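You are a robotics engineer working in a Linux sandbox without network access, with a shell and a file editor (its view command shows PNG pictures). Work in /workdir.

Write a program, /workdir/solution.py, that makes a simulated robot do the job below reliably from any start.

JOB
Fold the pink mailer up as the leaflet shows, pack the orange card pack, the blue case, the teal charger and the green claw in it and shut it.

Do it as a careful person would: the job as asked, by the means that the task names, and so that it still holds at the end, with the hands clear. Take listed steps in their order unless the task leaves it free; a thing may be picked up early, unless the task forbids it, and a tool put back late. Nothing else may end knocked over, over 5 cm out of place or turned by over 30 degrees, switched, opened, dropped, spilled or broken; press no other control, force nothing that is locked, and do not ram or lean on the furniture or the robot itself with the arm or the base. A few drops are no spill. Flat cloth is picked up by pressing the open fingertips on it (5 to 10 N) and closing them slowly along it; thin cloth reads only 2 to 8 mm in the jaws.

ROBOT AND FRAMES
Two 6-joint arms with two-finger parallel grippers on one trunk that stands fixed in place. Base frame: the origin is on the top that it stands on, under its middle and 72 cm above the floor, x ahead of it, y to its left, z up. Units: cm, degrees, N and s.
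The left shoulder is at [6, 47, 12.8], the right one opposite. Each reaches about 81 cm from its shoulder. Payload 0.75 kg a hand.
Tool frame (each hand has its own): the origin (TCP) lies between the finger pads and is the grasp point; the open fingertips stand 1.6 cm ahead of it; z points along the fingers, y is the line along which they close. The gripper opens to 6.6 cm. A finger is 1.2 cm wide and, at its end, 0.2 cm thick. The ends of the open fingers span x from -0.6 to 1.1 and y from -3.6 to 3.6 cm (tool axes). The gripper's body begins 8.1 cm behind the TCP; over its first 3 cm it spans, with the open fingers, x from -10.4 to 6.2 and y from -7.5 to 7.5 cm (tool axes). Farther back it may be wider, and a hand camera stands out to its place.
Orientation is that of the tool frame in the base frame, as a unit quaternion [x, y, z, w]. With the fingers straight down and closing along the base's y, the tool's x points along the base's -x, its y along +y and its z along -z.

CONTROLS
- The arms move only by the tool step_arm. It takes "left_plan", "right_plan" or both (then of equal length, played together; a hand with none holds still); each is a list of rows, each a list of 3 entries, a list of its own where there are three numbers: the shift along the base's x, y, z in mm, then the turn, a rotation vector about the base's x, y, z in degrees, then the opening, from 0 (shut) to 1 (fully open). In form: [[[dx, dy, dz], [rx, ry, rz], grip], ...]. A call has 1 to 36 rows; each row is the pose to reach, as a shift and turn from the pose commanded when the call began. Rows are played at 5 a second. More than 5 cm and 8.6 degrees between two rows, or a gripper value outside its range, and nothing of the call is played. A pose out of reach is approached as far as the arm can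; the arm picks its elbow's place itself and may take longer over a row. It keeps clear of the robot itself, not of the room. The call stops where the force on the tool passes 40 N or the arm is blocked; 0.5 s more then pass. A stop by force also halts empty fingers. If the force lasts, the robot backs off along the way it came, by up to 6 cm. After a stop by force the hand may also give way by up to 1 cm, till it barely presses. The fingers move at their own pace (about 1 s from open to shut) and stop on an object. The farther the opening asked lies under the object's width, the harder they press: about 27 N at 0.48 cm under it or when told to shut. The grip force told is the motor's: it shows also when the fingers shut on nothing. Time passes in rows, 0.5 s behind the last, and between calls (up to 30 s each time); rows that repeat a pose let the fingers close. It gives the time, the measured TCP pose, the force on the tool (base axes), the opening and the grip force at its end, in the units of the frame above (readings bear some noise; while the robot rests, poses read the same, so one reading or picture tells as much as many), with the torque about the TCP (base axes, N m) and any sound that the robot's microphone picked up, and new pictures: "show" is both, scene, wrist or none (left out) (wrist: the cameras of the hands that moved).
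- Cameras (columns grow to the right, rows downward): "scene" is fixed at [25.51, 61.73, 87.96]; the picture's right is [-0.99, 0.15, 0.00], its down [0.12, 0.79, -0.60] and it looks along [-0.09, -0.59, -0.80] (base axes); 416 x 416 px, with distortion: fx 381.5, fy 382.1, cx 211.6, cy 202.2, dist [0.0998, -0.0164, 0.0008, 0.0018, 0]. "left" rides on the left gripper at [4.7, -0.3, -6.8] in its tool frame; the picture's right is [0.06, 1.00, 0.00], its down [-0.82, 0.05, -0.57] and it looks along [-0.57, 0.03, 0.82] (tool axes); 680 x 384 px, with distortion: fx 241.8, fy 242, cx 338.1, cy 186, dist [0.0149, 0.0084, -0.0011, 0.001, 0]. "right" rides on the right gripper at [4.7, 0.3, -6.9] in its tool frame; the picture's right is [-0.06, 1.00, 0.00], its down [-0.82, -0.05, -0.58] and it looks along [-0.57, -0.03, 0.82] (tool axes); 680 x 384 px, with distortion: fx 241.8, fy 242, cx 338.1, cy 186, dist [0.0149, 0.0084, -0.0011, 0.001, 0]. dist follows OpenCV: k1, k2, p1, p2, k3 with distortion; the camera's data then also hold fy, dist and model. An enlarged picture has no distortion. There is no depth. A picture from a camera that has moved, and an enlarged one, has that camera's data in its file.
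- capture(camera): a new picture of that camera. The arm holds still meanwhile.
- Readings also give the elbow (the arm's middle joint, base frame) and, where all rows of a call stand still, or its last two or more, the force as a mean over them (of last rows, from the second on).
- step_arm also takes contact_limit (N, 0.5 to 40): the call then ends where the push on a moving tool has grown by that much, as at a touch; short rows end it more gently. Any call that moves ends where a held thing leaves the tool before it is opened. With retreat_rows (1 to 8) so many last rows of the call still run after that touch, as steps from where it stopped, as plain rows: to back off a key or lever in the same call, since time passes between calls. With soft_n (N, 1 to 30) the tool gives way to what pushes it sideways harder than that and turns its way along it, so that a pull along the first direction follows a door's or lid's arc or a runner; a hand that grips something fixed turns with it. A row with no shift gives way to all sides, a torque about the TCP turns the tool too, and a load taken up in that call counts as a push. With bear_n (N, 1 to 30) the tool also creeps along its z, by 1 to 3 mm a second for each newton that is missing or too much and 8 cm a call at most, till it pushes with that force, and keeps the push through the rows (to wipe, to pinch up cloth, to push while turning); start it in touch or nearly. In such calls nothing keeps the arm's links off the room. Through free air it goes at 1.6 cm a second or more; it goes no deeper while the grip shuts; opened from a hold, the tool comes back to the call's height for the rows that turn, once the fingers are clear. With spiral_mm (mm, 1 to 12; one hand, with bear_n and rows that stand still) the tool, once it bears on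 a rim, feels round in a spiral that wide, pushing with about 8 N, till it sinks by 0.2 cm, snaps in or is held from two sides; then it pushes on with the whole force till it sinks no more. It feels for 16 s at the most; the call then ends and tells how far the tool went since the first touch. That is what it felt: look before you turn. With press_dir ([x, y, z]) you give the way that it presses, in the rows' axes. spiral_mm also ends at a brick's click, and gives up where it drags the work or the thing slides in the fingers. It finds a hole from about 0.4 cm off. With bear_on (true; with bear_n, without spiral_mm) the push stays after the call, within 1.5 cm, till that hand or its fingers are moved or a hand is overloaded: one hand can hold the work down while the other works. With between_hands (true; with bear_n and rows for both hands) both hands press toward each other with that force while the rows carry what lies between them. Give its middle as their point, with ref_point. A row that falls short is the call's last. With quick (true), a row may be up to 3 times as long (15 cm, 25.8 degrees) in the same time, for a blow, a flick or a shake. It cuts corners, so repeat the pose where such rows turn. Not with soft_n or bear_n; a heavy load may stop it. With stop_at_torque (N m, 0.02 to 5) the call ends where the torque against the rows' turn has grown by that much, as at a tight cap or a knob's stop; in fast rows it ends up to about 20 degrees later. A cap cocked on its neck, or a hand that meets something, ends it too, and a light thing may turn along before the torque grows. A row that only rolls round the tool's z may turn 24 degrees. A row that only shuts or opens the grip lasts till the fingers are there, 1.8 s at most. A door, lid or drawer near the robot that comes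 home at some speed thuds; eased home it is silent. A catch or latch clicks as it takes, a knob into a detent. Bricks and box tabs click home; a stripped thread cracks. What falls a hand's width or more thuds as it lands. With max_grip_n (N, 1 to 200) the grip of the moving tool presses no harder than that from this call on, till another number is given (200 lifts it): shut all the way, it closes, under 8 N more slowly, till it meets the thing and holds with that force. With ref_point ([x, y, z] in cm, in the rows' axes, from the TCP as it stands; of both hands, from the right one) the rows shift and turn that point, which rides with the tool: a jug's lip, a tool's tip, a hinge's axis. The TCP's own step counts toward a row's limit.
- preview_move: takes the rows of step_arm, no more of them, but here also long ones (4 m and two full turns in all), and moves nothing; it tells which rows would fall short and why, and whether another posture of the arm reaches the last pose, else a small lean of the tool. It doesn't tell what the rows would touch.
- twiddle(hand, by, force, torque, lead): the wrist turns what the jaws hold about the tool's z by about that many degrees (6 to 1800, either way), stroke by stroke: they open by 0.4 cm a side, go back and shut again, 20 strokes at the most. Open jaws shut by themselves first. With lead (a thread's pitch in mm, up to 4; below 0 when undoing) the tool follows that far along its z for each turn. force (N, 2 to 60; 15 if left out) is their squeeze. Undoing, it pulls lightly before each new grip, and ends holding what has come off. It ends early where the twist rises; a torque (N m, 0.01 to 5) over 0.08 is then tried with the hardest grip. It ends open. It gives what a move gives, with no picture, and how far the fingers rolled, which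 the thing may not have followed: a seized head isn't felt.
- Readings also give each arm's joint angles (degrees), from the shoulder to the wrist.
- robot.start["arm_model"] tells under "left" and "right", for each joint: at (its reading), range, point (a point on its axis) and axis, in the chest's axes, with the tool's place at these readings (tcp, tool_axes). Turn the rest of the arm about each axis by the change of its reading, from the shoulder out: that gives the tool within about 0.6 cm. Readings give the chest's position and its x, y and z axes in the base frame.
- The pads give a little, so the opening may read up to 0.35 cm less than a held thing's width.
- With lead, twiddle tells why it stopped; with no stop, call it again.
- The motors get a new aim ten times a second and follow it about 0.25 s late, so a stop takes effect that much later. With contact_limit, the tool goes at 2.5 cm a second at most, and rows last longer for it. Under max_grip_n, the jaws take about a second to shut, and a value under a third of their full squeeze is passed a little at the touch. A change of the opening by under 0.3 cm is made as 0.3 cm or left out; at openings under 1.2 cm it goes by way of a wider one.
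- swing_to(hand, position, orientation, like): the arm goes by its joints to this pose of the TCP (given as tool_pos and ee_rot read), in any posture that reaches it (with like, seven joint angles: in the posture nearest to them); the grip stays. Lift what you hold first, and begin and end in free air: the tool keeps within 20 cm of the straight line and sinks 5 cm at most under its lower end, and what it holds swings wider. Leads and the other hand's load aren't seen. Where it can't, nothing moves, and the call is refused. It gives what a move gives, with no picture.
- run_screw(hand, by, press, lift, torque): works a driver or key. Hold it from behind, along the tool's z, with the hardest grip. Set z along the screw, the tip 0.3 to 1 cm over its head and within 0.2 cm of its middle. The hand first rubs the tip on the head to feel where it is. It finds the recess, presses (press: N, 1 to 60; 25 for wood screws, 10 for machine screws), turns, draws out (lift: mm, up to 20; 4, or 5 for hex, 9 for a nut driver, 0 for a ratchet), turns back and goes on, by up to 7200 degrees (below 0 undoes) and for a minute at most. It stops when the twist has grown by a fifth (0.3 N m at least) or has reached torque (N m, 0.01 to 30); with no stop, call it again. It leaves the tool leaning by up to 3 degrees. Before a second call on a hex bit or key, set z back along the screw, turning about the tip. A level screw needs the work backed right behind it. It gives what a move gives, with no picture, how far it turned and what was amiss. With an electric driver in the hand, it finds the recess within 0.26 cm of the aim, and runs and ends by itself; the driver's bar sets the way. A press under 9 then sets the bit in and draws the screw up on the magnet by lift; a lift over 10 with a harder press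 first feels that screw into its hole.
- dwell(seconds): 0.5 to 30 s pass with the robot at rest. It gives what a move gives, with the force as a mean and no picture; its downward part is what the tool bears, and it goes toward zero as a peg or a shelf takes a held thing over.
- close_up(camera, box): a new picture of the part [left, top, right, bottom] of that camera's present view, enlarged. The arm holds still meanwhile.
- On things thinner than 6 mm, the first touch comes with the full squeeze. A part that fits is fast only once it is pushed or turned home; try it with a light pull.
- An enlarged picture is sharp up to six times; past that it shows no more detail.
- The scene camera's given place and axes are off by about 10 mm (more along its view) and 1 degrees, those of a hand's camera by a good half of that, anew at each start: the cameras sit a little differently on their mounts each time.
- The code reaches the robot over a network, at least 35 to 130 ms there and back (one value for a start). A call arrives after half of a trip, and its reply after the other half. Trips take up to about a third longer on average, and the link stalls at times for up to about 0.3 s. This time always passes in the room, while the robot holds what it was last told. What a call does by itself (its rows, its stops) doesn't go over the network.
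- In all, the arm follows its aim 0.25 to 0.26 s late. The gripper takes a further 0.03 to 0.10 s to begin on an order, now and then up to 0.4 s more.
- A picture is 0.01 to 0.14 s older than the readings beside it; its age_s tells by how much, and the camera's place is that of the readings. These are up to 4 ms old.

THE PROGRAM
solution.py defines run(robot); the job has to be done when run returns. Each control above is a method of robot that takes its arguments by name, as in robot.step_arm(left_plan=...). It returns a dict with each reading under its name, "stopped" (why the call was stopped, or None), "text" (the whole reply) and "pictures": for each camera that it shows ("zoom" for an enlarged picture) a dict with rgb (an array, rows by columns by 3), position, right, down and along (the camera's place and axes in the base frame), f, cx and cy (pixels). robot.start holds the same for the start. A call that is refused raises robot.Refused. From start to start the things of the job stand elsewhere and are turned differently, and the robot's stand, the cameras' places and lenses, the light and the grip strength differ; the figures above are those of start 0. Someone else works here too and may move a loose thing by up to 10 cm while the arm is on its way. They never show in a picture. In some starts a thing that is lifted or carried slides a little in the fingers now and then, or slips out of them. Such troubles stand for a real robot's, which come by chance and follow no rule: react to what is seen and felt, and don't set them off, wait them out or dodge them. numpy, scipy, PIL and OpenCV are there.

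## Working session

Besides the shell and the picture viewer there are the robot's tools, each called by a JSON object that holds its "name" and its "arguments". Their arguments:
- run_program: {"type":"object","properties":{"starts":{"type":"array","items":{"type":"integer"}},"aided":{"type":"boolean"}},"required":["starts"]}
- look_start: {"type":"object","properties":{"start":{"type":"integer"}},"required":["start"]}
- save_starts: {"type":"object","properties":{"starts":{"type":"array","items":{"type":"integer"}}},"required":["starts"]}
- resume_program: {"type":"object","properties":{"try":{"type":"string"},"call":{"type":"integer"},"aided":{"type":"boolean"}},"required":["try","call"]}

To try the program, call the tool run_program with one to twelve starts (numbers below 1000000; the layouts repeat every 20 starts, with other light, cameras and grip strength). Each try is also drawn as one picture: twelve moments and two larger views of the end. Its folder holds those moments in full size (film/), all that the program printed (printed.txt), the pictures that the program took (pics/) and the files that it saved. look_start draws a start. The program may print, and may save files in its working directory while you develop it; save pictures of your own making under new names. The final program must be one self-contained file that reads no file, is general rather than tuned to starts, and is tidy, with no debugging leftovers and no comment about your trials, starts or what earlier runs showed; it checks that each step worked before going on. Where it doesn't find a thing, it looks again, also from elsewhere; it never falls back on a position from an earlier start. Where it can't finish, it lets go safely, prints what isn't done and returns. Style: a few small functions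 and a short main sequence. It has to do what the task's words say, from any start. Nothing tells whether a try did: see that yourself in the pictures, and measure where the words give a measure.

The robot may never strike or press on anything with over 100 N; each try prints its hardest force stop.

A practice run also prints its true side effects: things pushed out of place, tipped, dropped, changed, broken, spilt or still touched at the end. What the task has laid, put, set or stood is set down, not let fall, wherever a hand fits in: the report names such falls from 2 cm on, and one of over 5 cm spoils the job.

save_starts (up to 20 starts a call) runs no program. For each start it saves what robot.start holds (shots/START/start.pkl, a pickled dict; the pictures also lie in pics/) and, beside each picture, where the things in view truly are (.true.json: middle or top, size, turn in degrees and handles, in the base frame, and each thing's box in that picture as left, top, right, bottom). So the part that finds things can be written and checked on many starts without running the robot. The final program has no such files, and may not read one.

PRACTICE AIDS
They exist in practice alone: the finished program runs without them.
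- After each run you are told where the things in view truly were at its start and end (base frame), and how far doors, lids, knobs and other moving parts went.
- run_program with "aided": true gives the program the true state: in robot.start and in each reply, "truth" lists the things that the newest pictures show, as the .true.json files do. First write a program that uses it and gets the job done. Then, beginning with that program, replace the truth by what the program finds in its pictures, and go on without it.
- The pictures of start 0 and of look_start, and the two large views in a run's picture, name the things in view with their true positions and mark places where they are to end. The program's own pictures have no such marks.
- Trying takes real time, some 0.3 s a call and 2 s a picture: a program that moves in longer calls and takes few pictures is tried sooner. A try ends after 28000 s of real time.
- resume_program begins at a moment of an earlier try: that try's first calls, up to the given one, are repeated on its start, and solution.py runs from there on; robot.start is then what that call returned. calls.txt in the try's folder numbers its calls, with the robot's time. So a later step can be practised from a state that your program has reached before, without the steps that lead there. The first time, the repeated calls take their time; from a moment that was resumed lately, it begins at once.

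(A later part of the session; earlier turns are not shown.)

View /workdir/v/a.png

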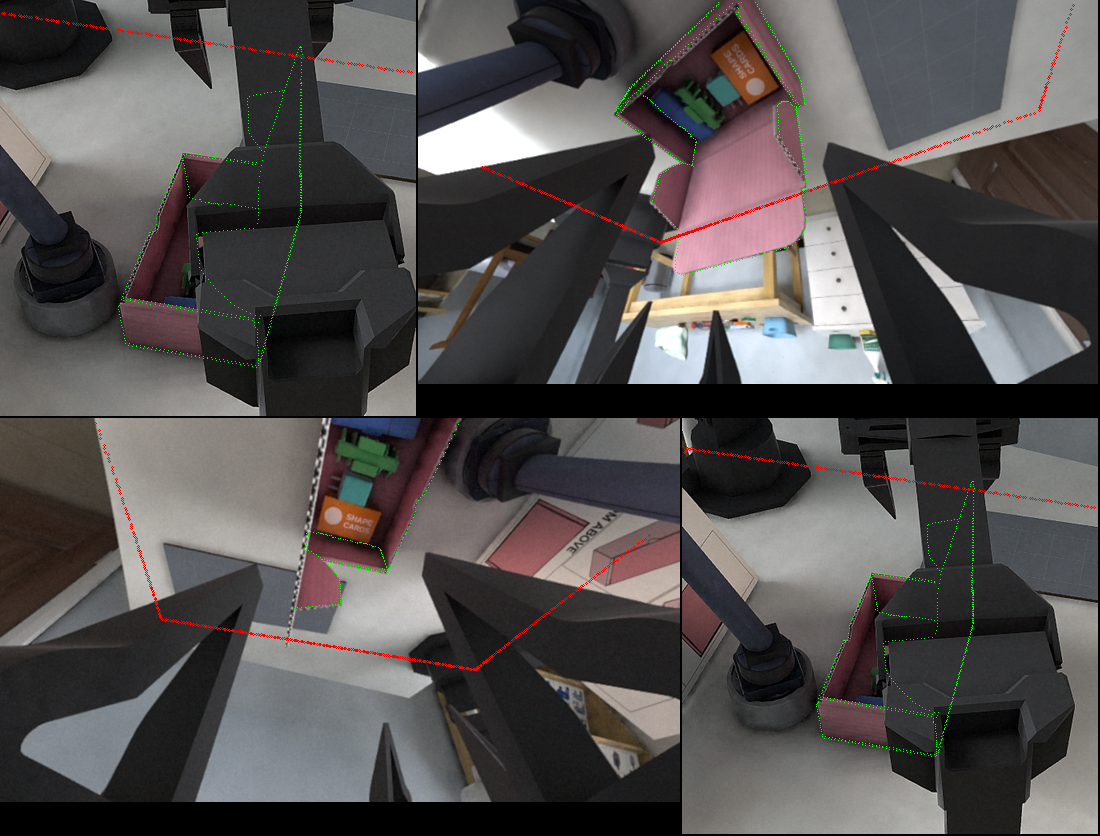

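```bash
cd /workdir && ls && wc -l src/*.py && cat src/a_model.py src/b_arms.py
```

```text
an1.pkl
an1.py
an10.py
an11.py
an12.py
an13.py
an14.py
an15.py
an16.py
an17.py
an18.py
an19.py
an2.pkl
an2.py
an3.py
an4.py
an5.py
an6.py
an7.py
an8.py
an9.py
blind.py
build.py
cl.sh
ctl.py
dbg.py
dev.py
dev_v1.py
e0.py
e1.py
e10.py
e11.py
e2.py
e3.py
e4.py
e5.py
e6.py
e7.py
e8.py
e9.py
ed.py
ev.sh
fake.py
fk.sh
fk1.txt
fk2.txt
fk_all.txt
fr.py
go.sh
kin.py
kin0.py
lib.py
lib0.py
log.pkl
marks.pkl
mont.py
no.py
p1.py
pics
pl.py
rect.py
runs
see.py
sh.py
shots
show.py
sim
simlib.py
simrun.py
solution.py
src
src_v1
src_v2
src_v3
src_v4
src_v5
src_v6
src_v7
st.py
start0
steps.py
t1.py
t10.py
t11.py
t12.py
t13.py
t14.py
t15.py
t16.py
t17.py
t18.py
t19.py
t2.py
t20.py
t21.py
t22.py
t23.py
t3.py
t4.py
t5.py
t6.py
t7.py
t8.py
t9.py
tr.py
v
   267 src/a_model.py
   188 src/b_arms.py
   260 src/c_see.py
   202 src/d_cell.py
   332 src/e_plan.py
   339 src/f_fold.py
   274 src/g_pack.py
    97 src/h_job.py
  1959 total
"""Fold the pink mailer, pack the four things in it and shut it.

Lengths are in cm and forces in N. Joint angles are in radians, all other angles in degrees.
"""
import re
from collections import namedtuple
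from contextlib import contextmanager, suppress
from itertools import groupby, product
from typing import Callable, NamedTuple

import cv2
import numpy as np
from scipy.ndimage import distance_transform_edt, gaussian_filter1d, grey_erosion
from scipy.optimize import least_squares
from scipy.spatial.distance import cdist
from scipy.spatial.transform import Rotation


class Failed(Exception):
    """A step did not work."""


# ---------------------------------------------------------------- geometry

X, Y, Z = np.eye(3)


def unit(v):
    v = np.asarray(v, float)
    return v / (np.linalg.norm(v, axis=-1, keepdims=True) + 1e-12)


def turn(vector):
    """Rotation matrix of a rotation vector in degrees."""
    vector = np.asarray(vector, float)
    return Rotation.from_rotvec(vector.reshape(-1, 3), degrees=True).as_matrix().reshape(vector.shape + (3,))


def turn_of(R):
    return Rotation.from_matrix(R).as_rotvec(degrees=True)


def bearing_of(v):
    return np.degrees(np.arctan2(v[1], v[0]))


def sin(degrees):
    return np.sin(np.radians(degrees))


def cos(degrees):
    return np.cos(np.radians(degrees))


# ---------------------------------------------------------------- the arms

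HANDS = LEFT, RIGHT = 'left', 'right'
OTHER = {LEFT: RIGHT, RIGHT: LEFT}
SHOULDER = {LEFT: np.array([6, 47, 12.8]), RIGHT: np.array([6, -47, 12.8])}
UPPER_ARM, CRANK, FOREARM, WRIST = 30.59, np.radians(11.22), 30.0, 19.98
LINKS = np.array([0 * Z, UPPER_ARM * (np.sin(CRANK) * X + np.cos(CRANK) * Z), FOREARM * Z, 0 * Z, WRIST * Z, 0 * Z])
AXES = np.array([Z, Y, Y, Z, Y, Z])
TIP = np.array([0.3, 0, 1.6])       # midway between the fingertips, in the tool frame
OPEN = 6.6
FLIPS = 1, -1                       # the hand works the same when it is rolled by half a turn
# The joints keep to these angles: inside their range, off a straight or folded elbow and off a straight wrist.
LOWEST, HIGHEST = np.radians([[-150, -95, 37, -166, 10, -166], [150, 66, 155, 166, 121, 166]])

# Balls (x, y, z, radius; from TIP) that cover one shut finger, and the rest of the hand.
FINGER = np.array([[0, .1, -.4, .4], [0, .5, -2, 1.1], [-.2, 1, -4, 1.7], [-.4, 1.5, -6.5, 2.4]])
PALM = np.array([[-.2, y, -10.2, 2] for y in (-6, -3, 0, 3, 6)]
                + [[4.3, 0, -9.5, 2], [-5, 0, -13, 3], [-8.2, 0, -12.8, 3.2], [0, 0, -14, 3.4], [0, 0, -18, 3.4], [0, 0, -21.6, 3.6]])

# Where a hand is to be: its TIP, the tool's axes (columns), the opening, the force it pushes with,
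# how far it moves in one row on the way there, the seconds it stays, and how hard it may squeeze.
CREEP, SLOW, STEADY, BRISK = .2, .5, 1.2, 2
Pose = namedtuple('Pose', 'tip R gap force step pause squeeze', defaults=[0 * Z, STEADY, 0, 200])


def pointing(bearing, tilt, roll=0):
    """Tool axes, tilted from straight down toward the bearing. At roll 0 the fingertips are level, at 90 one is above the other."""
    return turn(bearing * Z) @ turn((180 - tilt) * Y) @ turn(roll * Z)


def chain(hand, q):
    """The points and axes of the six joints (the last point is the TCP), and the tool's axes."""
    R, p, points, axes = np.eye(3), SHOULDER[hand] + 0 * q[..., :3], [], []
    for i in range(6):
        R = R @ turn(np.degrees(q[..., i, None]) * AXES[i])
        points.append(p)
        axes.append(R @ AXES[i])
        p = p + R @ LINKS[i]
    return np.stack(points, -2), np.stack(axes, -2), R


def tip_of(hand, q):
    points, _, R = chain(hand, q)
    return points[..., 5, :] + R @ TIP, R


def joints_for(hand, tip, R):
    """Joint angles with the elbow up; out of reach the arm is stretched."""
    wrist = tip - R @ (TIP + WRIST * Z) - SHOULDER[hand]
    bend = np.arccos(np.clip(((wrist ** 2).sum(-1) - UPPER_ARM ** 2 - FOREARM ** 2) / (2 * UPPER_ARM * FOREARM), -1, 1))
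    lean = (np.arctan2(np.hypot(wrist[..., 0], wrist[..., 1]), wrist[..., 2])
            - np.arctan2(FOREARM * np.sin(bend), UPPER_ARM + FOREARM * np.cos(bend)))
    swing = np.arctan2(wrist[..., 1], wrist[..., 0])
    M = turn(-np.degrees(lean + bend)[..., None] * Y) @ turn(-np.degrees(swing)[..., None] * Z) @ R
    return np.stack([swing, lean - CRANK, bend + CRANK, np.arctan2(M[..., 1, 2], M[..., 0, 2]),
                     np.arccos(np.clip(M[..., 2, 2], -1, 1)), np.arctan2(M[..., 2, 1], -M[..., 2, 0])], -1)


def leeway(q):
    """Degrees left to the nearest joint limit, or till the wrist comes over the shoulder."""
    return np.minimum(np.degrees(np.minimum(q - LOWEST, HIGHEST - q)).min(-1), np.degrees(q[..., 1] + q[..., 2] / 2) - 5)


def hand_balls(tip, R, gap):
    """Balls that cover a hand (or one in each of several poses): eight for the fingers, then the rest."""
    finger = FINGER + [0, gap / 2, 0, 0]
    local = np.vstack([finger, finger * [1, -1, 1, 1], PALM])
    centres = tip[..., None, :] + local[:, :3] @ R.swapaxes(-1, -2)
    return np.concatenate([centres, local[:, 3:] + 0 * centres[..., :1]], -1)


def arm_balls(hand, q, gap):
    """Like hand_balls for the postures q, followed by balls for the forearm and the upper arm."""
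    points, axes, R = chain(hand, q)
    shoulder, elbow, wrist = (points[..., [joint], :] for joint in (1, 2, 4))
    share, corner = np.linspace(0, 1, 7)[1:, None], elbow - np.cross(axes[..., [1], :], elbow - shoulder) * np.sin(CRANK)
    centres = np.concatenate([a + (b - a) * share for a, b in ((wrist, elbow), (shoulder, corner))], -2)
    links = np.concatenate([centres, 3.6 + 0 * centres[..., :1]], -1)
    return np.concatenate([hand_balls(points[..., 5, :] + R @ TIP, R, gap), links], -2)


def in_parts(function, rows):
    """The function's results for many rows, worked out a few at a time."""
    return np.concatenate([function(part) for part in np.array_split(rows, 1 + len(rows) // 500)])


def distance(balls, others):
    """The least distance of each ball from any of the others."""
    return in_parts(lambda part: (cdist(part[:, :3], others[:, :3]) - others[:, 3]).min(1) - part[:, 3], balls.reshape(-1, 4)).reshape(balls.shape[:-1])


def as_balls(points, radius):
    return np.c_[points, np.full(len(points), radius)]


POLE = np.array([[0, 0, 1, 5.2], [0, 0, 12, 2]])
ROUND_POLE = np.array([[0, 0, z, 6.8 if z < 20 else 5] for z in range(0, 60, 3)])      # the robot keeps its arms out of this
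BASES = {hand: np.array([[x, y, 0, 10], [x, y, 12, 8], [x - 12, y, 2, 6]]) for hand, (x, y, _) in SHOULDER.items()}
ROUND_BASE = {hand: np.vstack([BASES[hand], [x, y, 4.5, 11.8]]) for hand, (x, y, _) in SHOULDER.items()}      # and its hands out of this


# ---------------------------------------------------------------- the mailer
# Its frame lies under the middle of its floor, with y toward the lid. Parts on the side +x end in '+'.

CARD = 0.3
WALL_Y, LID_Y, TUCK_Y = 6.66, 12.96, 25.94
EAR_X, OUTER_X, TOP_X, INNER_X, END_X, WING_X, WING_END = 10.5, 10.84, 17.13, 17.81, 23.83, 9.7, 15.03
SIDE = {1: '+', -1: '-'}
HALF_UP = 40        # where the back wall comes to rest until a side is locked

# The panel it hangs on, a point of that crease, the way from there into the panel, its outline on the flat blank.
Panel = namedtuple('Panel', 'parent crease outward outline')


def blank_panels():
    def both_sides(half):
        return half + [(-x, y) for x, y in half[::-1]]

    def side(outline, s, t=1):
        return [(s * x, t * y) for x, y in outline][::s * t]

    def band(half):
        return [(x, -y) for x, y in half] + half[::-1]

    ear = [(EAR_X, 6.99), (16.33, 6.99), (16.69, 7.38), (16.69, 11.13), (14.17, 12.5), (EAR_X, 12.77)]
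    inner = band([(INNER_X, 6.38), (END_X, 6.06), (END_X, 4.7), (24.08, 4.5), (24.08, 2.5), (END_X, 2.3)])
    wing = [(WING_X, 13.27), (10.68, 13.46), (12.17, 14.33), (13.6, 16.06), (WING_END, 18.62), (WING_END, 23.3), (WING_X, 25.28)]
    panels = {'floor': (None, 0, Z, both_sides([(OUTER_X, -WALL_Y), (OUTER_X, WALL_Y)])),
              'front': ('floor', WALL_Y, -Y, both_sides([(.4, -11.95), (.9, -12.35), (1.1, -LID_Y), (EAR_X, -LID_Y), (EAR_X, -WALL_Y)])),
              'back': ('floor', WALL_Y, Y, both_sides([(EAR_X, WALL_Y), (EAR_X, LID_Y)])),
              'lid': ('back', LID_Y, Y, both_sides([(WING_X, LID_Y), (WING_X, TUCK_Y)])),
              'tuck': ('lid', TUCK_Y, Y, both_sides([(9.19, TUCK_Y), (9.19, 29.7), (8.55, 30.98), (7.3, 31.6)]))}
    for s, n in SIDE.items():
        panels.update({'outer' + n: ('floor', OUTER_X, s * X, side(band([(OUTER_X, 6.78), (TOP_X, 6.78)]), s)),
                       'top' + n: ('outer' + n, TOP_X, s * X, side(band([(TOP_X, 6.38), (INNER_X, 6.38)]), s)),
                       'inner' + n: ('top' + n, INNER_X, s * X, side(inner, s)),
                       'front ear' + n: ('front', EAR_X, s * X, side(ear, s, -1)),
                       'back ear' + n: ('back', EAR_X, s * X, side(ear, s)),
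                       'wing' + n: ('lid', WING_X, s * X, side(wing, s))})
    return {name: Panel(parent, at * way + CARD / 2 * Z, way, np.float32(outline))
            for name, (parent, at, way, outline) in panels.items()}


PANELS = blank_panels()
SLOTS = [np.float32([(s * 10.145 + a * .225, t * 3.51 + b * 1.36) for a, b in ((-1, -1), (-1, 1), (1, 1), (1, -1))])
         for s in SIDE for t in SIDE]
CHART = np.zeros((800, 800), np.uint8)          # the panels' numbers from 1, on a grid of 1 mm
for number, panel in enumerate(PANELS.values(), 1):
    cv2.fillPoly(CHART, [np.int32(np.round(panel.outline * 10 + 400))], number)


def panel_at(flat):
    """Index of the panel at points of the flat blank, or -1."""
    cell = np.clip(np.round(flat[..., :2] * 10 + 400), 0, 799).astype(int)
    return CHART[cell[..., 1], cell[..., 0]].astype(int) - 1


def along(outline, step):
    """Points along an outline, and its outward normals there."""
    points, normals = [], []
    for a, b in zip(outline, np.roll(outline, -1, 0)):
        count = int(np.linalg.norm(b - a) / step)
        points += [[*(a + (b - a) * (i + .5) / count), 0] for i in range(count)]
        normals += [unit([b[1] - a[1], a[0] - b[0], 0])] * count
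    return np.array(points), np.array(normals)


def panel_edges():
    """Points on the panels' edges, their outward normals, their panels and the panels creased to them (-1 at a cut)."""
    found, names = [], list(PANELS)
    for index, outline in list(enumerate(p.outline for p in PANELS.values())) + [(0, slot) for slot in SLOTS]:
        points, normals = along(outline, .4)
        beyond = [b if b >= 0 and (names[index] == PANELS[names[b]].parent or names[b] == PANELS[names[index]].parent) else -1
                  for b in panel_at(points + .14 * normals)]
        found.append(np.c_[points + CARD / 2 * Z, normals, np.full(len(points), index), beyond])
    found = np.vstack(found)
    return found[:, :3], found[:, 3:6], *found[:, 6:].T.astype(int)


EDGE, EDGE_NORMAL, EDGE_PANEL, EDGE_BEYOND = panel_edges()
RIM = np.flatnonzero(EDGE_BEYOND < 0)[::3]
FACE = np.array([[x, y, CARD / 2] for x in np.arange(-23.25, 24, 1.5) for y in np.arange(-12, 32, 1.5)])
FACE = FACE[panel_at(FACE) >= 0]
FACE_PANEL = panel_at(FACE)


def flat_box(x, y, yaw):
    """The mailer's state: its place on the table, the angle of each crease, and how far it has tipped over backward."""
    return dict(dict.fromkeys(list(PANELS)[1:], 0.), x=x, y=y, yaw=yaw, tipped=0.)


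def frames(box):
    """For each panel, the turn and shift from the flat blank to the base frame."""
    R, tipping = turn([box['yaw'] * Z, -box['tipped'] * X])
    found = {'floor': (R @ tipping, [box['x'], box['y'], 0] + R @ (Y - tipping @ Y) * WALL_Y)}
    folds = turn([np.cross(p.outward, Z) * box[name] for name, p in PANELS.items() if p.parent])
    for (name, panel), fold in zip(list(PANELS.items())[1:], folds):
        R, shift = found[panel.parent]
        found[name] = R @ fold, R @ (panel.crease - fold @ panel.crease) + shift
    return tuple(map(np.array, zip(*found.values())))


def frame_of(box, name):
    return tuple(part[list(PANELS).index(name)] for part in frames(box))


def placed(frame, points, panels):
    return np.einsum('nij,nj->ni', frame[0][panels], points) + frame[1][panels]


def box_balls(box):
    frame = frames(box)
    return as_balls(np.vstack([placed(frame, FACE, FACE_PANEL), placed(frame, EDGE[RIM], EDGE_PANEL[RIM])]), CARD / 2)


# ---------------------------------------------------------------- moving

# Per joint: the sag under gravity (rad per N m), the lag that friction leaves, and the stiffness (N m per rad).
SAG = np.radians([0, .16, .11, .55, .35, 0])
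LAG, LAG_PER_LOAD = np.radians([[.18, .55, .48, .25, .28, .22], [0, .07, 0, 0, 0, 0]])
STIFFNESS = np.array([160, 265, 227, 60, 60, 30.])
PARKED = {LEFT: np.radians([0, -22, 108, 0, 88, 0]), RIGHT: np.radians([0, -22, 108, 0, 88, 0])}

Posture = namedtuple('Posture', 'q gap force', defaults=[0 * Z])


class Arms:
    """Moves the hands to true poses, making up for the joints' offsets, sag and friction."""

    def __init__(self, robot):
        self.robot = robot
        self.offset = {hand: np.zeros(6) for hand in HANDS}     # true angles minus read ones
        self.heading = {hand: np.zeros(6) for hand in HANDS}    # the way that each joint last moved
        self.reading, self.aim = robot.start, {}
        self.sent = {hand: self.read_pose(hand) for hand in HANDS}
        self.clicks, self.last_moved, self.adrift = 0, LEFT, set(HANDS)
        self.anchor()

    def anchor(self):
        """Rows count from the commanded pose, which is not told at the start or after a stop: command a known one."""
        for hand in sorted(self.adrift):
            position, R = self.read_pose(hand)
            with suppress(self.robot.Refused):
                self.reading = self.robot.swing_to(hand=hand, position=(position + Z).tolist(), orientation=list(self.reading[hand + '_ee_rot']),
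                                                   like=list(self.reading[hand + '_joint angles']))
                self.sent[hand] = position + Z, R
                self.adrift.remove(hand)
            self.aim[hand] = Posture(self.read(hand) + self.offset[hand], self.reading[hand + '_finger_gap'])

    def back_off(self):
        """Let go of whatever the hands hold and draw them back, the working hand first."""
        for hand in self.last_moved, OTHER[self.last_moved]:
            tip, R, gap, *_ = self.pose(hand)
            if gap > .08 and self.reading[hand + '_grasp_force'] > 3:
                gap = min(gap + 2, OPEN)
            away = tip + 7 * unit(.5 * Z - R[:, 2]) * (tip[2] < 15 or gap < OPEN - .2)
            for _ in range(10):
                away -= .5 * unit((away - SHOULDER[hand]) * [1, 1, 0]) * (joints_for(hand, away, R)[2] < LOWEST[2])
            for pose in Pose(tip, R, gap), Pose(away, R, gap, step=SLOW):
                with suppress(Failed):
                    self.follow(hand, [pose] * 2)
        self.anchor()

    def read_pose(self, hand):
        return np.array(self.reading[hand + '_tool_pos']), Rotation.from_quat(self.reading[hand + '_ee_rot']).as_matrix()

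    def read(self, hand):
        position, R = self.read_pose(hand)
        return joints_for(hand, position + R @ TIP, R)

    def pose(self, hand):
        """Where the hand truly is."""
        return Pose(*tip_of(hand, self.read(hand) + self.offset[hand]), self.reading[hand + '_finger_gap'])

    def aimed(self, hand):
        return Pose(*tip_of(hand, self.aim[hand].q), *self.aim[hand][1:])

    def balls(self, hand):
        return arm_balls(hand, *self.aim[hand][:2])

    def set_offset(self, hand, offset):
        self.aim[hand] = self.aim[hand]._replace(q=self.aim[hand].q + offset - self.offset[hand])
        self.offset[hand] = offset

    def command(self, hand, posture):
        """The pose to ask for so that the arm comes to this posture next."""
        points, axes, R = chain(hand, posture.q)
        weights = (8.8, points[2], 2), (5.9, points[4], 4), (8.8, (points[4] + points[5]) / 2, 6)
        gravity = sum(-weight / 100 * np.cross(axes, at - points)[:, 2] * (np.arange(6) < joints) for weight, at, joints in weights)
        push = np.cross(axes, points[5] + R @ TIP - points) @ posture.force / 100 / STIFFNESS
        self.heading[hand] = np.clip(self.heading[hand] + (posture.q - self.aim[hand].q + push / 2) / np.radians(.12), -1, 1)
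        self.aim[hand] = posture
        points, _, R = chain(hand, posture.q - self.offset[hand] - SAG * gravity + push
                             + self.heading[hand] * (LAG + LAG_PER_LOAD * abs(gravity)))
        return points[5], R

    def send(self, rows, **options):
        """Send rows that give a position, axes and opening for each hand. Tells what went wrong, if anything."""
        try:
            self.reading = self.robot.step_arm(**options, **{hand + '_plan': [
                [(10 * (p - self.sent[hand][0])).tolist(), turn_of(R @ self.sent[hand][1].T).tolist(), float(np.clip(gap / OPEN, 0, 1))]
                for p, R, gap in (row[hand] for row in rows)] for hand in rows[0]})
        except self.robot.Refused as refusal:
            return f'refused: {refusal}'
        self.sent.update({hand: row[:2] for hand, row in rows[-1].items()})
        self.clicks += str(self.reading.get('heard')).count('click')
        return self.reading['stopped'] or 'out of reach' in self.reading['text'] and 'a pose is out of reach'

    def spaced(self, rows):
        """The rows, with more between those that lie too far apart."""
        for last, now in zip([self.sent, *rows], rows):
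            steps = {hand: (now[hand][0] - last[hand][0], turn_of(now[hand][1] @ last[hand][1].T)) for hand in now}
            count = 1 + int(max(max(np.linalg.norm(s) / 4.9, np.linalg.norm(t) / 8.5) for s, t in steps.values()))
            for share in np.arange(1, count + 1) / count:
                yield {hand: (last[hand][0] + s * share, turn(t * share) @ last[hand][1], now[hand][2]) for hand, (s, t) in steps.items()}

    def play(self, tracks, **options):
        """Go through equally long lists of postures, five a second."""
        self.last_moved = list(tracks)[0]
        rows = [{hand: (*self.command(hand, posture), posture.gap) for hand, posture in zip(tracks, postures)} for postures in zip(*tracks.values())]
        while rows := list(self.spaced(rows)):
            trouble = self.send(rows[:36], **options)
            rows = rows[self.get_over(trouble, tracks) if trouble else 36:]

    def get_over(self, trouble, moving):
        """After a stop both arms rest where they are. Card that shifts in the fingers is no reason to give up: tell the rows done."""
        aims, resting = dict(self.aim), {hand: (*self.sent[hand], self.aim[hand].gap) for hand in HANDS if hand not in moving}
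        for hand in HANDS:
            self.aim[hand] = Posture(self.read(hand) + self.offset[hand], self.aim[hand].gap)
            self.heading[hand] = np.zeros(6)
            self.sent[hand] = self.command(hand, self.aim[hand])
        self.adrift = set(HANDS)
        if not (stop := re.search(r'row (\d+).*left the tool', trouble)):
            raise Failed(trouble)
        self.aim = aims
        if resting and (trouble := self.send([resting])):
            self.get_over(trouble, HANDS)
        return int(stop[1])

    def move(self, paths, **options):
        """Go straight from pose to pose. The hands reach their nth poses together."""
        tracks, last = {hand: [] for hand in paths}, {hand: self.aimed(hand) for hand in paths}
        for poses in zip(*paths.values()):
            now = dict(zip(paths, poses))
            turns = {hand: turn_of(now[hand].R @ last[hand].R.T) for hand in paths}
            count = 1 + int(max(max(np.linalg.norm(now[hand].tip - last[hand].tip) / now[hand].step, np.linalg.norm(turns[hand]) / 7,
                                    abs(now[hand].gap - last[hand].gap) / 1.3) for hand in paths))
            for hand in paths:
                a, b = last[hand], now[hand]
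                for share in np.arange(1, count + 1) / count:
                    q = joints_for(hand, a.tip + (b.tip - a.tip) * share, turn(turns[hand] * share) @ a.R)
                    tracks[hand].append(Posture(q, a.gap + (b.gap - a.gap) * share, a.force + (b.force - a.force) * share))
            last = now
        self.play(tracks, **options)

    def insist(self, hand, pose):
        """Stay for the pose's pause and push as hard as it takes to get there, up to the pose's force."""
        points, axes, _ = chain(hand, self.aim[hand].q)
        way, push = unit(pose.force), np.linalg.norm(self.aim[hand].force)
        give = ((np.cross(axes, pose.tip - points) @ way) ** 2 / STIFFNESS).sum() / 100 + 1e-6
        for _ in range(pose.pause):
            self.move({hand: [pose._replace(force=push * way)] * 2})
            push = np.clip(push + .8 * (pose.tip - self.pose(hand).tip) @ way / give, 0, np.linalg.norm(pose.force))

    def follow(self, hand, path):
        for (pause, squeeze), poses in groupby(path, lambda pose: (pose.pause, pose.squeeze)):
            if pause:
                self.insist(hand, next(poses))
            else:
                self.move({hand: list(poses)}, max_grip_n=squeeze)


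def joint_line(hand, a, b):
    """Rows that go straight from the posture a to b."""
    length = np.linalg.norm(np.diff(tip_of(hand, np.linspace(a, b, 7))[0], axis=0), axis=1).sum()
    return np.linspace(a, b, 2 + int(max(length / 4, np.degrees(np.linalg.norm(b - a)) / 8)))[1:]


def route(hand, start, goal, room):
    """Rows from start to goal that keep room(postures) up: two trees of postures grow at random until they meet."""
    def is_free(a, b):
        track = np.linspace(a, b, 3 + int(np.linalg.norm(b - a) / .06))
        return (room(track) >= np.minimum(margin, (at_ends + 4 * cdist(track, [start, goal])).min(1))).all()

    def shortened(way):
        skip = next(n for n in range(len(way) - 1, 0, -1) if n == 1 or is_free(way[0], way[n]))
        return [*joint_line(hand, way[0], way[skip]), *(shortened(way[skip:]) if skip < len(way) - 1 else [])]

    at_ends, random, trees = room(np.array([start, goal])) - .3, np.random.default_rng(0), ([[start]], [[goal]])
    for count, margin in enumerate(np.linspace(2.5, .8, 2000)):
        mine, other = trees[count % 2], trees[1 - count % 2]
        branch = mine[random.integers(len(mine))]
        step = np.radians(random.normal([0, -12, 0, 0, 0, 0], [20, 20, 20, 30, 30, 30])) * random.uniform(.1, 1) * (count > 0)
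        branch = branch + [np.clip(branch[-1] + step, LOWEST, HIGHEST)]
        if is_free(*branch[-2:]):
            mine.append(branch)
            nearest = min(other, key=lambda twig: np.linalg.norm(twig[-1] - branch[-1]))
            for twig in other[0], other[-1], nearest:
                if is_free(branch[-1], twig[-1]):
                    return shortened((branch + twig[::-1])[::1 - count % 2 * 2])
    raise Failed(f'no free way for the {hand} arm')
```

```bash
cd /workdir && cat src/c_see.py
```

```text
# ---------------------------------------------------------------- seeing

class View:
    """A picture and its camera. A hand's camera also has the arm's read angles and its place in the tool frame."""

    def __init__(self, picture, camera, arms, white=1):
        self.rgb, self.camera = np.float32(picture['rgb']), camera
        self.focal = np.array([picture['f'], picture.get('fy', picture['f'])])
        self.centre = np.array([picture['cx'], picture['cy']])
        self.dist = np.array(picture.get('dist', np.zeros(5)), float)
        axes = Rotation.from_matrix(np.transpose([picture['right'], picture['down'], picture['along']])).as_matrix()
        self.told = self.place = np.array(picture['position'], float), axes
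        if camera in HANDS:
            position, R = arms.read_pose(camera)
            self.q, self.gap = arms.read(camera), arms.reading[camera + '_finger_gap']
            self.told = (self.place[0] - position) @ R, R.T @ axes
        smooth = cv2.GaussianBlur(self.rgb, (0, 0), 1)
        red, green, blue = cv2.split(smooth)
        self.hsv = cv2.split(cv2.cvtColor(np.float32(smooth / white), cv2.COLOR_RGB2HSV))
        self.pink = red - green + np.minimum(blue - green, 0)
        self.slope = np.dstack(np.gradient(self.pink)[::-1])
        self.is_pink = cv2.blur(self.pink, (3, 3)) > .16 * cv2.blur(red, (3, 3)) + 2
        self.is_bare = np.float32((self.pink < .06 * red) & (green > .6 * np.percentile(green, 80)))        # light, so no arm hides it
        self.contrast = np.median(self.pink[self.is_pink]) if self.is_pink.any() else 40

    def true_place(self, mount, offset=None):
        """The camera's place, given the error of its mount (shift and turn) and its arm's joint offsets."""
        position, axes = self.told[0] + mount[:3], turn(mount[3:]) @ self.told[1]
        if self.camera not in HANDS:
            return position, axes
        points, _, R = chain(self.camera, self.q + offset)
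        return points[5] + R @ position, R @ axes

    def pixels(self, points, place=None):
        position, axes = place or self.place
        local = (points - position) @ axes
        x, y = np.moveaxis(local[..., :2] / np.maximum(local[..., 2:], 1e-3), -1, 0)
        k1, k2, p1, p2, k3 = self.dist
        r = np.minimum(x * x + y * y, 4)
        scale = 1 + r * (k1 + r * (k2 + r * k3)) + 2 * np.clip(p1 * y + p2 * x, -.1, .1)
        return np.stack([x * scale + p2 * r, y * scale + p1 * r], -1) * self.focal + self.centre

    def scale(self, point):
        """Pixels per cm at a point."""
        return self.focal[0] / max((point - self.place[0]) @ self.place[1][:, 2], .4 * np.linalg.norm(point - self.place[0]))

    def shows(self, pixels):
        return ((pixels > 2) & (pixels < np.array(self.pink.shape[::-1]) - 3)).all(-1)


def sample(image, pixels):
    return cv2.remap(np.float32(image), np.float32(np.clip(pixels, -9, 9999)), None, cv2.INTER_LINEAR)


def table_grid(low, high, step, height=0.):
    x, y = np.meshgrid(np.arange(low[0], high[0], step), np.arange(low[1], high[1], step))
    return np.dstack([x, y, 0 * x + height])


def best_match(score, grid, shape, size, yaws, allowed=None):
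    """Place (x, y, yaw) and worth of the best match on a map of the table; shape weighs points in its own frame."""
    step = grid[0, 1, 0] - grid[0, 0, 0]
    half = int(size / step)
    patch = table_grid([-half] * 2, [half + 1] * 2, 1) * step
    padded, found = np.float32(np.pad(score, half)), []
    for yaw in yaws:
        weights = np.float32(shape(patch @ turn(yaw * Z)))
        _, worth, _, (column, row) = cv2.minMaxLoc(cv2.matchTemplate(padded, weights, cv2.TM_CCORR), allowed)
        found.append((worth / weights[weights > 0].sum(), *grid[row, column, :2], yaw))
    return max(found)[1:], max(found)[0]


def spot_blank(views):
    """The rough place of the flat blank, or None."""
    grid = table_grid((-25, -70), (70, 70), 1.)
    pink = np.max([sample(view.is_pink, view.pixels(grid)) for view in views], 0)
    place, worth = best_match(pink, grid, lambda points: np.where(panel_at(points) >= 0, 1, -.5), 34, range(0, 360, 3))
    return flat_box(*place) if worth > .35 else None


def hidden(frame, points, eye):
    """Which points have a panel between them and the eye."""
    R, shift = frame
    start = np.einsum('pji,pnj->pni', R, points - shift[:, None])
    way = unit(np.einsum('pji,pj->pi', R, eye - shift)[:, None] - start)
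    reach = (CARD / 2 - start[..., 2]) / (way[..., 2] + 1e-9)
    hit = panel_at(start + way * reach[..., None]) == np.arange(len(R))[:, None]
    return (hit & (reach > .1) & (reach < np.linalg.norm(points - eye, axis=1))).any(0)


def edges_in(view, frame, place, which=slice(None)):
    """The edges that the view should show: points of the blank, their panels, pixels and outward normals.
    A crease shows where the panel beyond it is turned out of sight."""
    edge, outward, panels, beyond = EDGE[which], EDGE_NORMAL[which], EDGE_PANEL[which], EDGE_BEYOND[which]
    facing = (unit(place[0] - placed(frame, edge, panels)) * frame[0][panels, :, 2]).sum(1)
    flat = edge + CARD / 2 * (np.sign(facing)[:, None] * Z + (beyond >= 0)[:, None] * .6 * outward)
    points = placed(frame, flat, panels)
    pixels = view.pixels(points, place)
    ahead = view.pixels(placed(frame, flat + .05 * np.cross(Z, outward), panels), place) - pixels
    normals = unit(ahead[:, ::-1] * [-1, 1]) * np.sign(facing)[:, None]
    turned = ((view.pixels(placed(frame, edge + 3 * outward, beyond), place) - pixels) * normals).sum(1) < 0
    seen = view.shows(pixels) & (abs(facing) > .1) & ((beyond < 0) | turned)
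    seen[seen] = ~hidden(frame, points[seen], place[0])
    return flat[seen], panels[seen], pixels[seen], normals[seen]


def edge_strength(view, pixels, normals, shifts):
    """How steeply the pink falls off along each normal, at these shifts; about 1 at a clean edge."""
    slope = sample(view.slope, pixels[:, None] + normals[:, None] * shifts[:, None]) / (.27 * view.contrast)
    return -(slope * normals[:, None]).sum(-1) - abs((slope * (normals[:, ::-1] * [-1, 1])[:, None]).sum(-1))


def match_edges(view, frame, place, reach):
    """Like edges_in, but only edges that the picture shows within reach (pixels), at the pixels where it does."""
    flat, panels, pixels, normals = edges_in(view, frame, place)
    if len(flat):
        shifts = np.arange(-reach, reach + .1, .5)
        strength = edge_strength(view, pixels, normals, shifts)
        rows, best = np.arange(len(flat)), (strength * (1 - .3 * (shifts / reach) ** 2))[:, 1:-1].argmax(1) + 1
        before, peak, after = (strength[rows, best + i] for i in (-1, 0, 1))
        shift = shifts[best] + .5 * np.clip((after - before) / np.maximum(2 * (2 * peak - before - after), 1e-6), -1, 1)
        return tuple(a[peak > .3] for a in (flat, panels, pixels + normals * shift[:, None], normals))
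    return flat, panels, pixels, normals


def misfit(view, frame, place, matches):
    flat, panels, pixels, normals = matches
    return ((view.pixels(placed(frame, flat, panels), place) - pixels) * normals).sum(1)


def solve(errors, x, prior, scale):
    """Least squares that shrugs off errors far beyond scale and keeps x near 0 by prior; also the Hessian."""
    base = errors(x)
    J = np.transpose([(errors(x + 1e-3 * step) - base) / 1e-3 for step in np.eye(len(x))])
    new = x
    for _ in range(6):
        weighted = J.T / (1 + ((base + J @ (new - x)) / scale) ** 2)
        hessian = weighted @ J + np.diag((scale / prior) ** 2)
        new = np.linalg.solve(hessian, weighted @ (J @ x - base))
    return new, hessian


def locate_camera(view, box):
    """The camera's place as the blank shows it (in the blank's frame) and the weights of that fix, or None."""
    def place(x):
        return view.place[0] + x[:3], turn(x[3:]) @ view.place[1]

    frame, x = frames(box), np.zeros(6)
    for reach in 44, 36, 28, 20, 14, 10, 7, 5, 4, 3, 3:
        matches = match_edges(view, frame, place(x), reach)
        x, hessian = solve(lambda x: misfit(view, frame, place(x), matches), x, np.repeat([.8, 3], 3), reach / 6)
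    good = (abs(misfit(view, frame, place(x), matches)) < .7).sum()
    if good < max(60, .3 * len(edges_in(view, frame, place(x))[0])):
        return None
    (position, axes), R, shift = place(x), frame[0][0], frame[1][0]
    spread = np.linalg.inv(hessian) + np.diag(np.repeat([.03, .06], 3) ** 2)
    return (position - shift) @ R, R.T @ axes, np.linalg.cholesky(np.linalg.inv(spread)).T


def calibration_from(fixes, box):
    """The blank's place, the joints' offsets and the mounts' errors that explain the cameras' places best."""
    def unpack(x):
        return (flat_box(*(x[:3] + [box['x'], box['y'], box['yaw']])), dict(zip(HANDS, np.radians([x[3:9], x[9:15]]))),
                dict(zip((*HANDS, 'scene'), x[15:].reshape(3, 6))))

    def errors(x):
        blank, offsets, mounts = unpack(x)
        R, found = turn(blank['yaw'] * Z), []
        for view, (position, axes, weights) in fixes:
            place = view.true_place(mounts[view.camera], offsets.get(view.camera))
            found.append(weights @ np.r_[R @ position + [blank['x'], blank['y'], 0] - place[0], turn_of(R @ axes @ place[1].T)])
        return np.concatenate(found)

    prior = np.r_[9, 9, 9, [2, 1, 1, 4, 3, 4] * 2, [.6, .6, .6, .6, .6, .4] * 2, 1.5, 1.5, 1.5, 1, 1, 1]
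    x = np.zeros(len(prior))
    for scale in 30, 10, 4, 2, 2:
        x, _ = solve(errors, x, prior * scale, scale)
    return unpack(x)


def carried_by(*names):
    """For each panel, whether it turns with one of these creases."""
    def carried(name):
        return name in names or name is not None and carried(PANELS[name].parent)

    return np.array([carried(name) for name in PANELS])


def support(views, box, panels):
    """How well the views bear out these panels of the mailer: edges that show count for it, card that is missing against it."""
    frame, total = frames(box), 0
    faces = placed(frame, FACE, FACE_PANEL)[panels[FACE_PANEL]]
    for view in views:
        total -= 2 * sample(view.is_bare, view.pixels(faces)[None]).sum()
        _, _, pixels, normals = edges_in(view, frame, view.place, panels[EDGE_PANEL])
        if len(pixels):
            strength = edge_strength(view, pixels, normals, np.linspace(-.25, .25, 7) * view.scale(faces[0]))
            total += (np.clip(2 * strength.max(1), 0, 1) - .3).sum()
    return total


def refine(views, box, names, reaches):
    """Fit the mailer's place and these creases to edges within shrinking reaches. Each camera may be turned a little."""
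    def unpack(x):
        state = {**box, **{key: box[key] + change for key, change in zip(keys, x)}}
        return state, [(view.place[0], view.place[1] @ turn([*tilt, 0])) for view, tilt in zip(views, x[len(keys):].reshape(-1, 2))]

    def errors(x):
        state, places = unpack(x)
        frame = frames(state)
        return np.concatenate([misfit(view, frame, place, found) / scale for view, place, found, scale in zip(views, places, matches, scales)])

    keys, scales = ['x', 'y', 'yaw', *names], [view.scale([box['x'], box['y'], 3]) for view in views]
    prior = np.r_[3, 3, 9, [.7] * len(names), [.02] * 2 * len(views)]
    x = np.zeros(len(prior))
    for reach in reaches:
        state, places = unpack(x)
        matches = [match_edges(view, frames(state), place, max(2.5, reach * scale)) for view, place, scale in zip(views, places, scales)]
        x, _ = solve(errors, x, prior, reach / 5)
    return unpack(x)[0]


def rough_place(views, box):
    """The nearby place at which the mailer covers the most pink."""
    places = np.array(list(product(np.arange(-10.5, 11, 1.5), np.arange(-10.5, 11, 1.5), range(-36, 37, 6)))) + [box['x'], box['y'], box['yaw']]
    own = placed(frames(dict(box, x=0, y=0, yaw=0)), FACE, FACE_PANEL)[::3]
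    points = own @ turn(places[:, 2:] * Z).swapaxes(1, 2) + places[:, None] * [1, 1, 0]
    cover = sum(sample(1. * view.is_pink - view.is_bare, view.pixels(points)).sum(1) for view in views)
    return {**box, **dict(zip(('x', 'y', 'yaw'), places[cover.argmax()]))}


def scan(views, box, name, margin):
    """Try a crease (or all three of a side) at all angles; it keeps the expected one unless another is better by the margin."""
    panels, whole = carried_by(name), carried_by('floor')
    radius = ((EDGE - PANELS[name].crease) @ PANELS[name].outward)[panels[EDGE_PANEL]].max()
    states = [{**box, name: angle} for angle in np.arange(-100 if frame_of(box, PANELS[name].parent)[0][2, 2] < .5 else -20, 125, 25 / radius)]
    if name.startswith('outer'):
        states = [{**box, name: angle, 'top' + name[-1]: bend, 'inner' + name[-1]: bend} for angle in range(0, 91, 5) for bend in range(0, 91, 3)]
    states = sorted(states, key=lambda state: support(views, state, panels))[-12:]
    best = max(states, key=lambda state: support(views, state, whole))
    gain = support(views, best, whole) - support(views, box, whole)
    return best if gain > margin and support(views, best, panels) > margin - 15 else box


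def see_mailer(views, box, moved, loose):
    """The mailer's state, given the expected one, the creases that have been worked and those that can move at all."""
    guesses, back = [box], min(box['back'], HALF_UP)
    if back > 15 and 'outer+' in loose and 'outer-' in loose:      # nothing holds the back wall up, and the lid's weight can tip the mailer
        guesses += [guess for tipped in (0, back) if (guess := {**box, 'back': back, 'tipped': tipped}) != box]
    states = [refine(views, start, [], (2.5, 1.8, 1.2, .8, .5)) for guess in guesses for start in (guess, rough_place(views, guess))]
    box = max(states, key=lambda state: support(views, state, carried_by('floor')))
    for name in moved:
        box = scan(views, box, name, 8)
    for name in loose:
        flat_side = name.startswith('outer') and box[name] < 10
        if not (name in moved or flat_side or name.startswith(('top', 'inner'))) and support(views, box, carried_by(name)) < -10:
            box = scan(views, box, name, 30)
    return refine(views, box, loose + ['tipped'] * bool(box['tipped']), (1.2, .8, .6, .4, .4))
```

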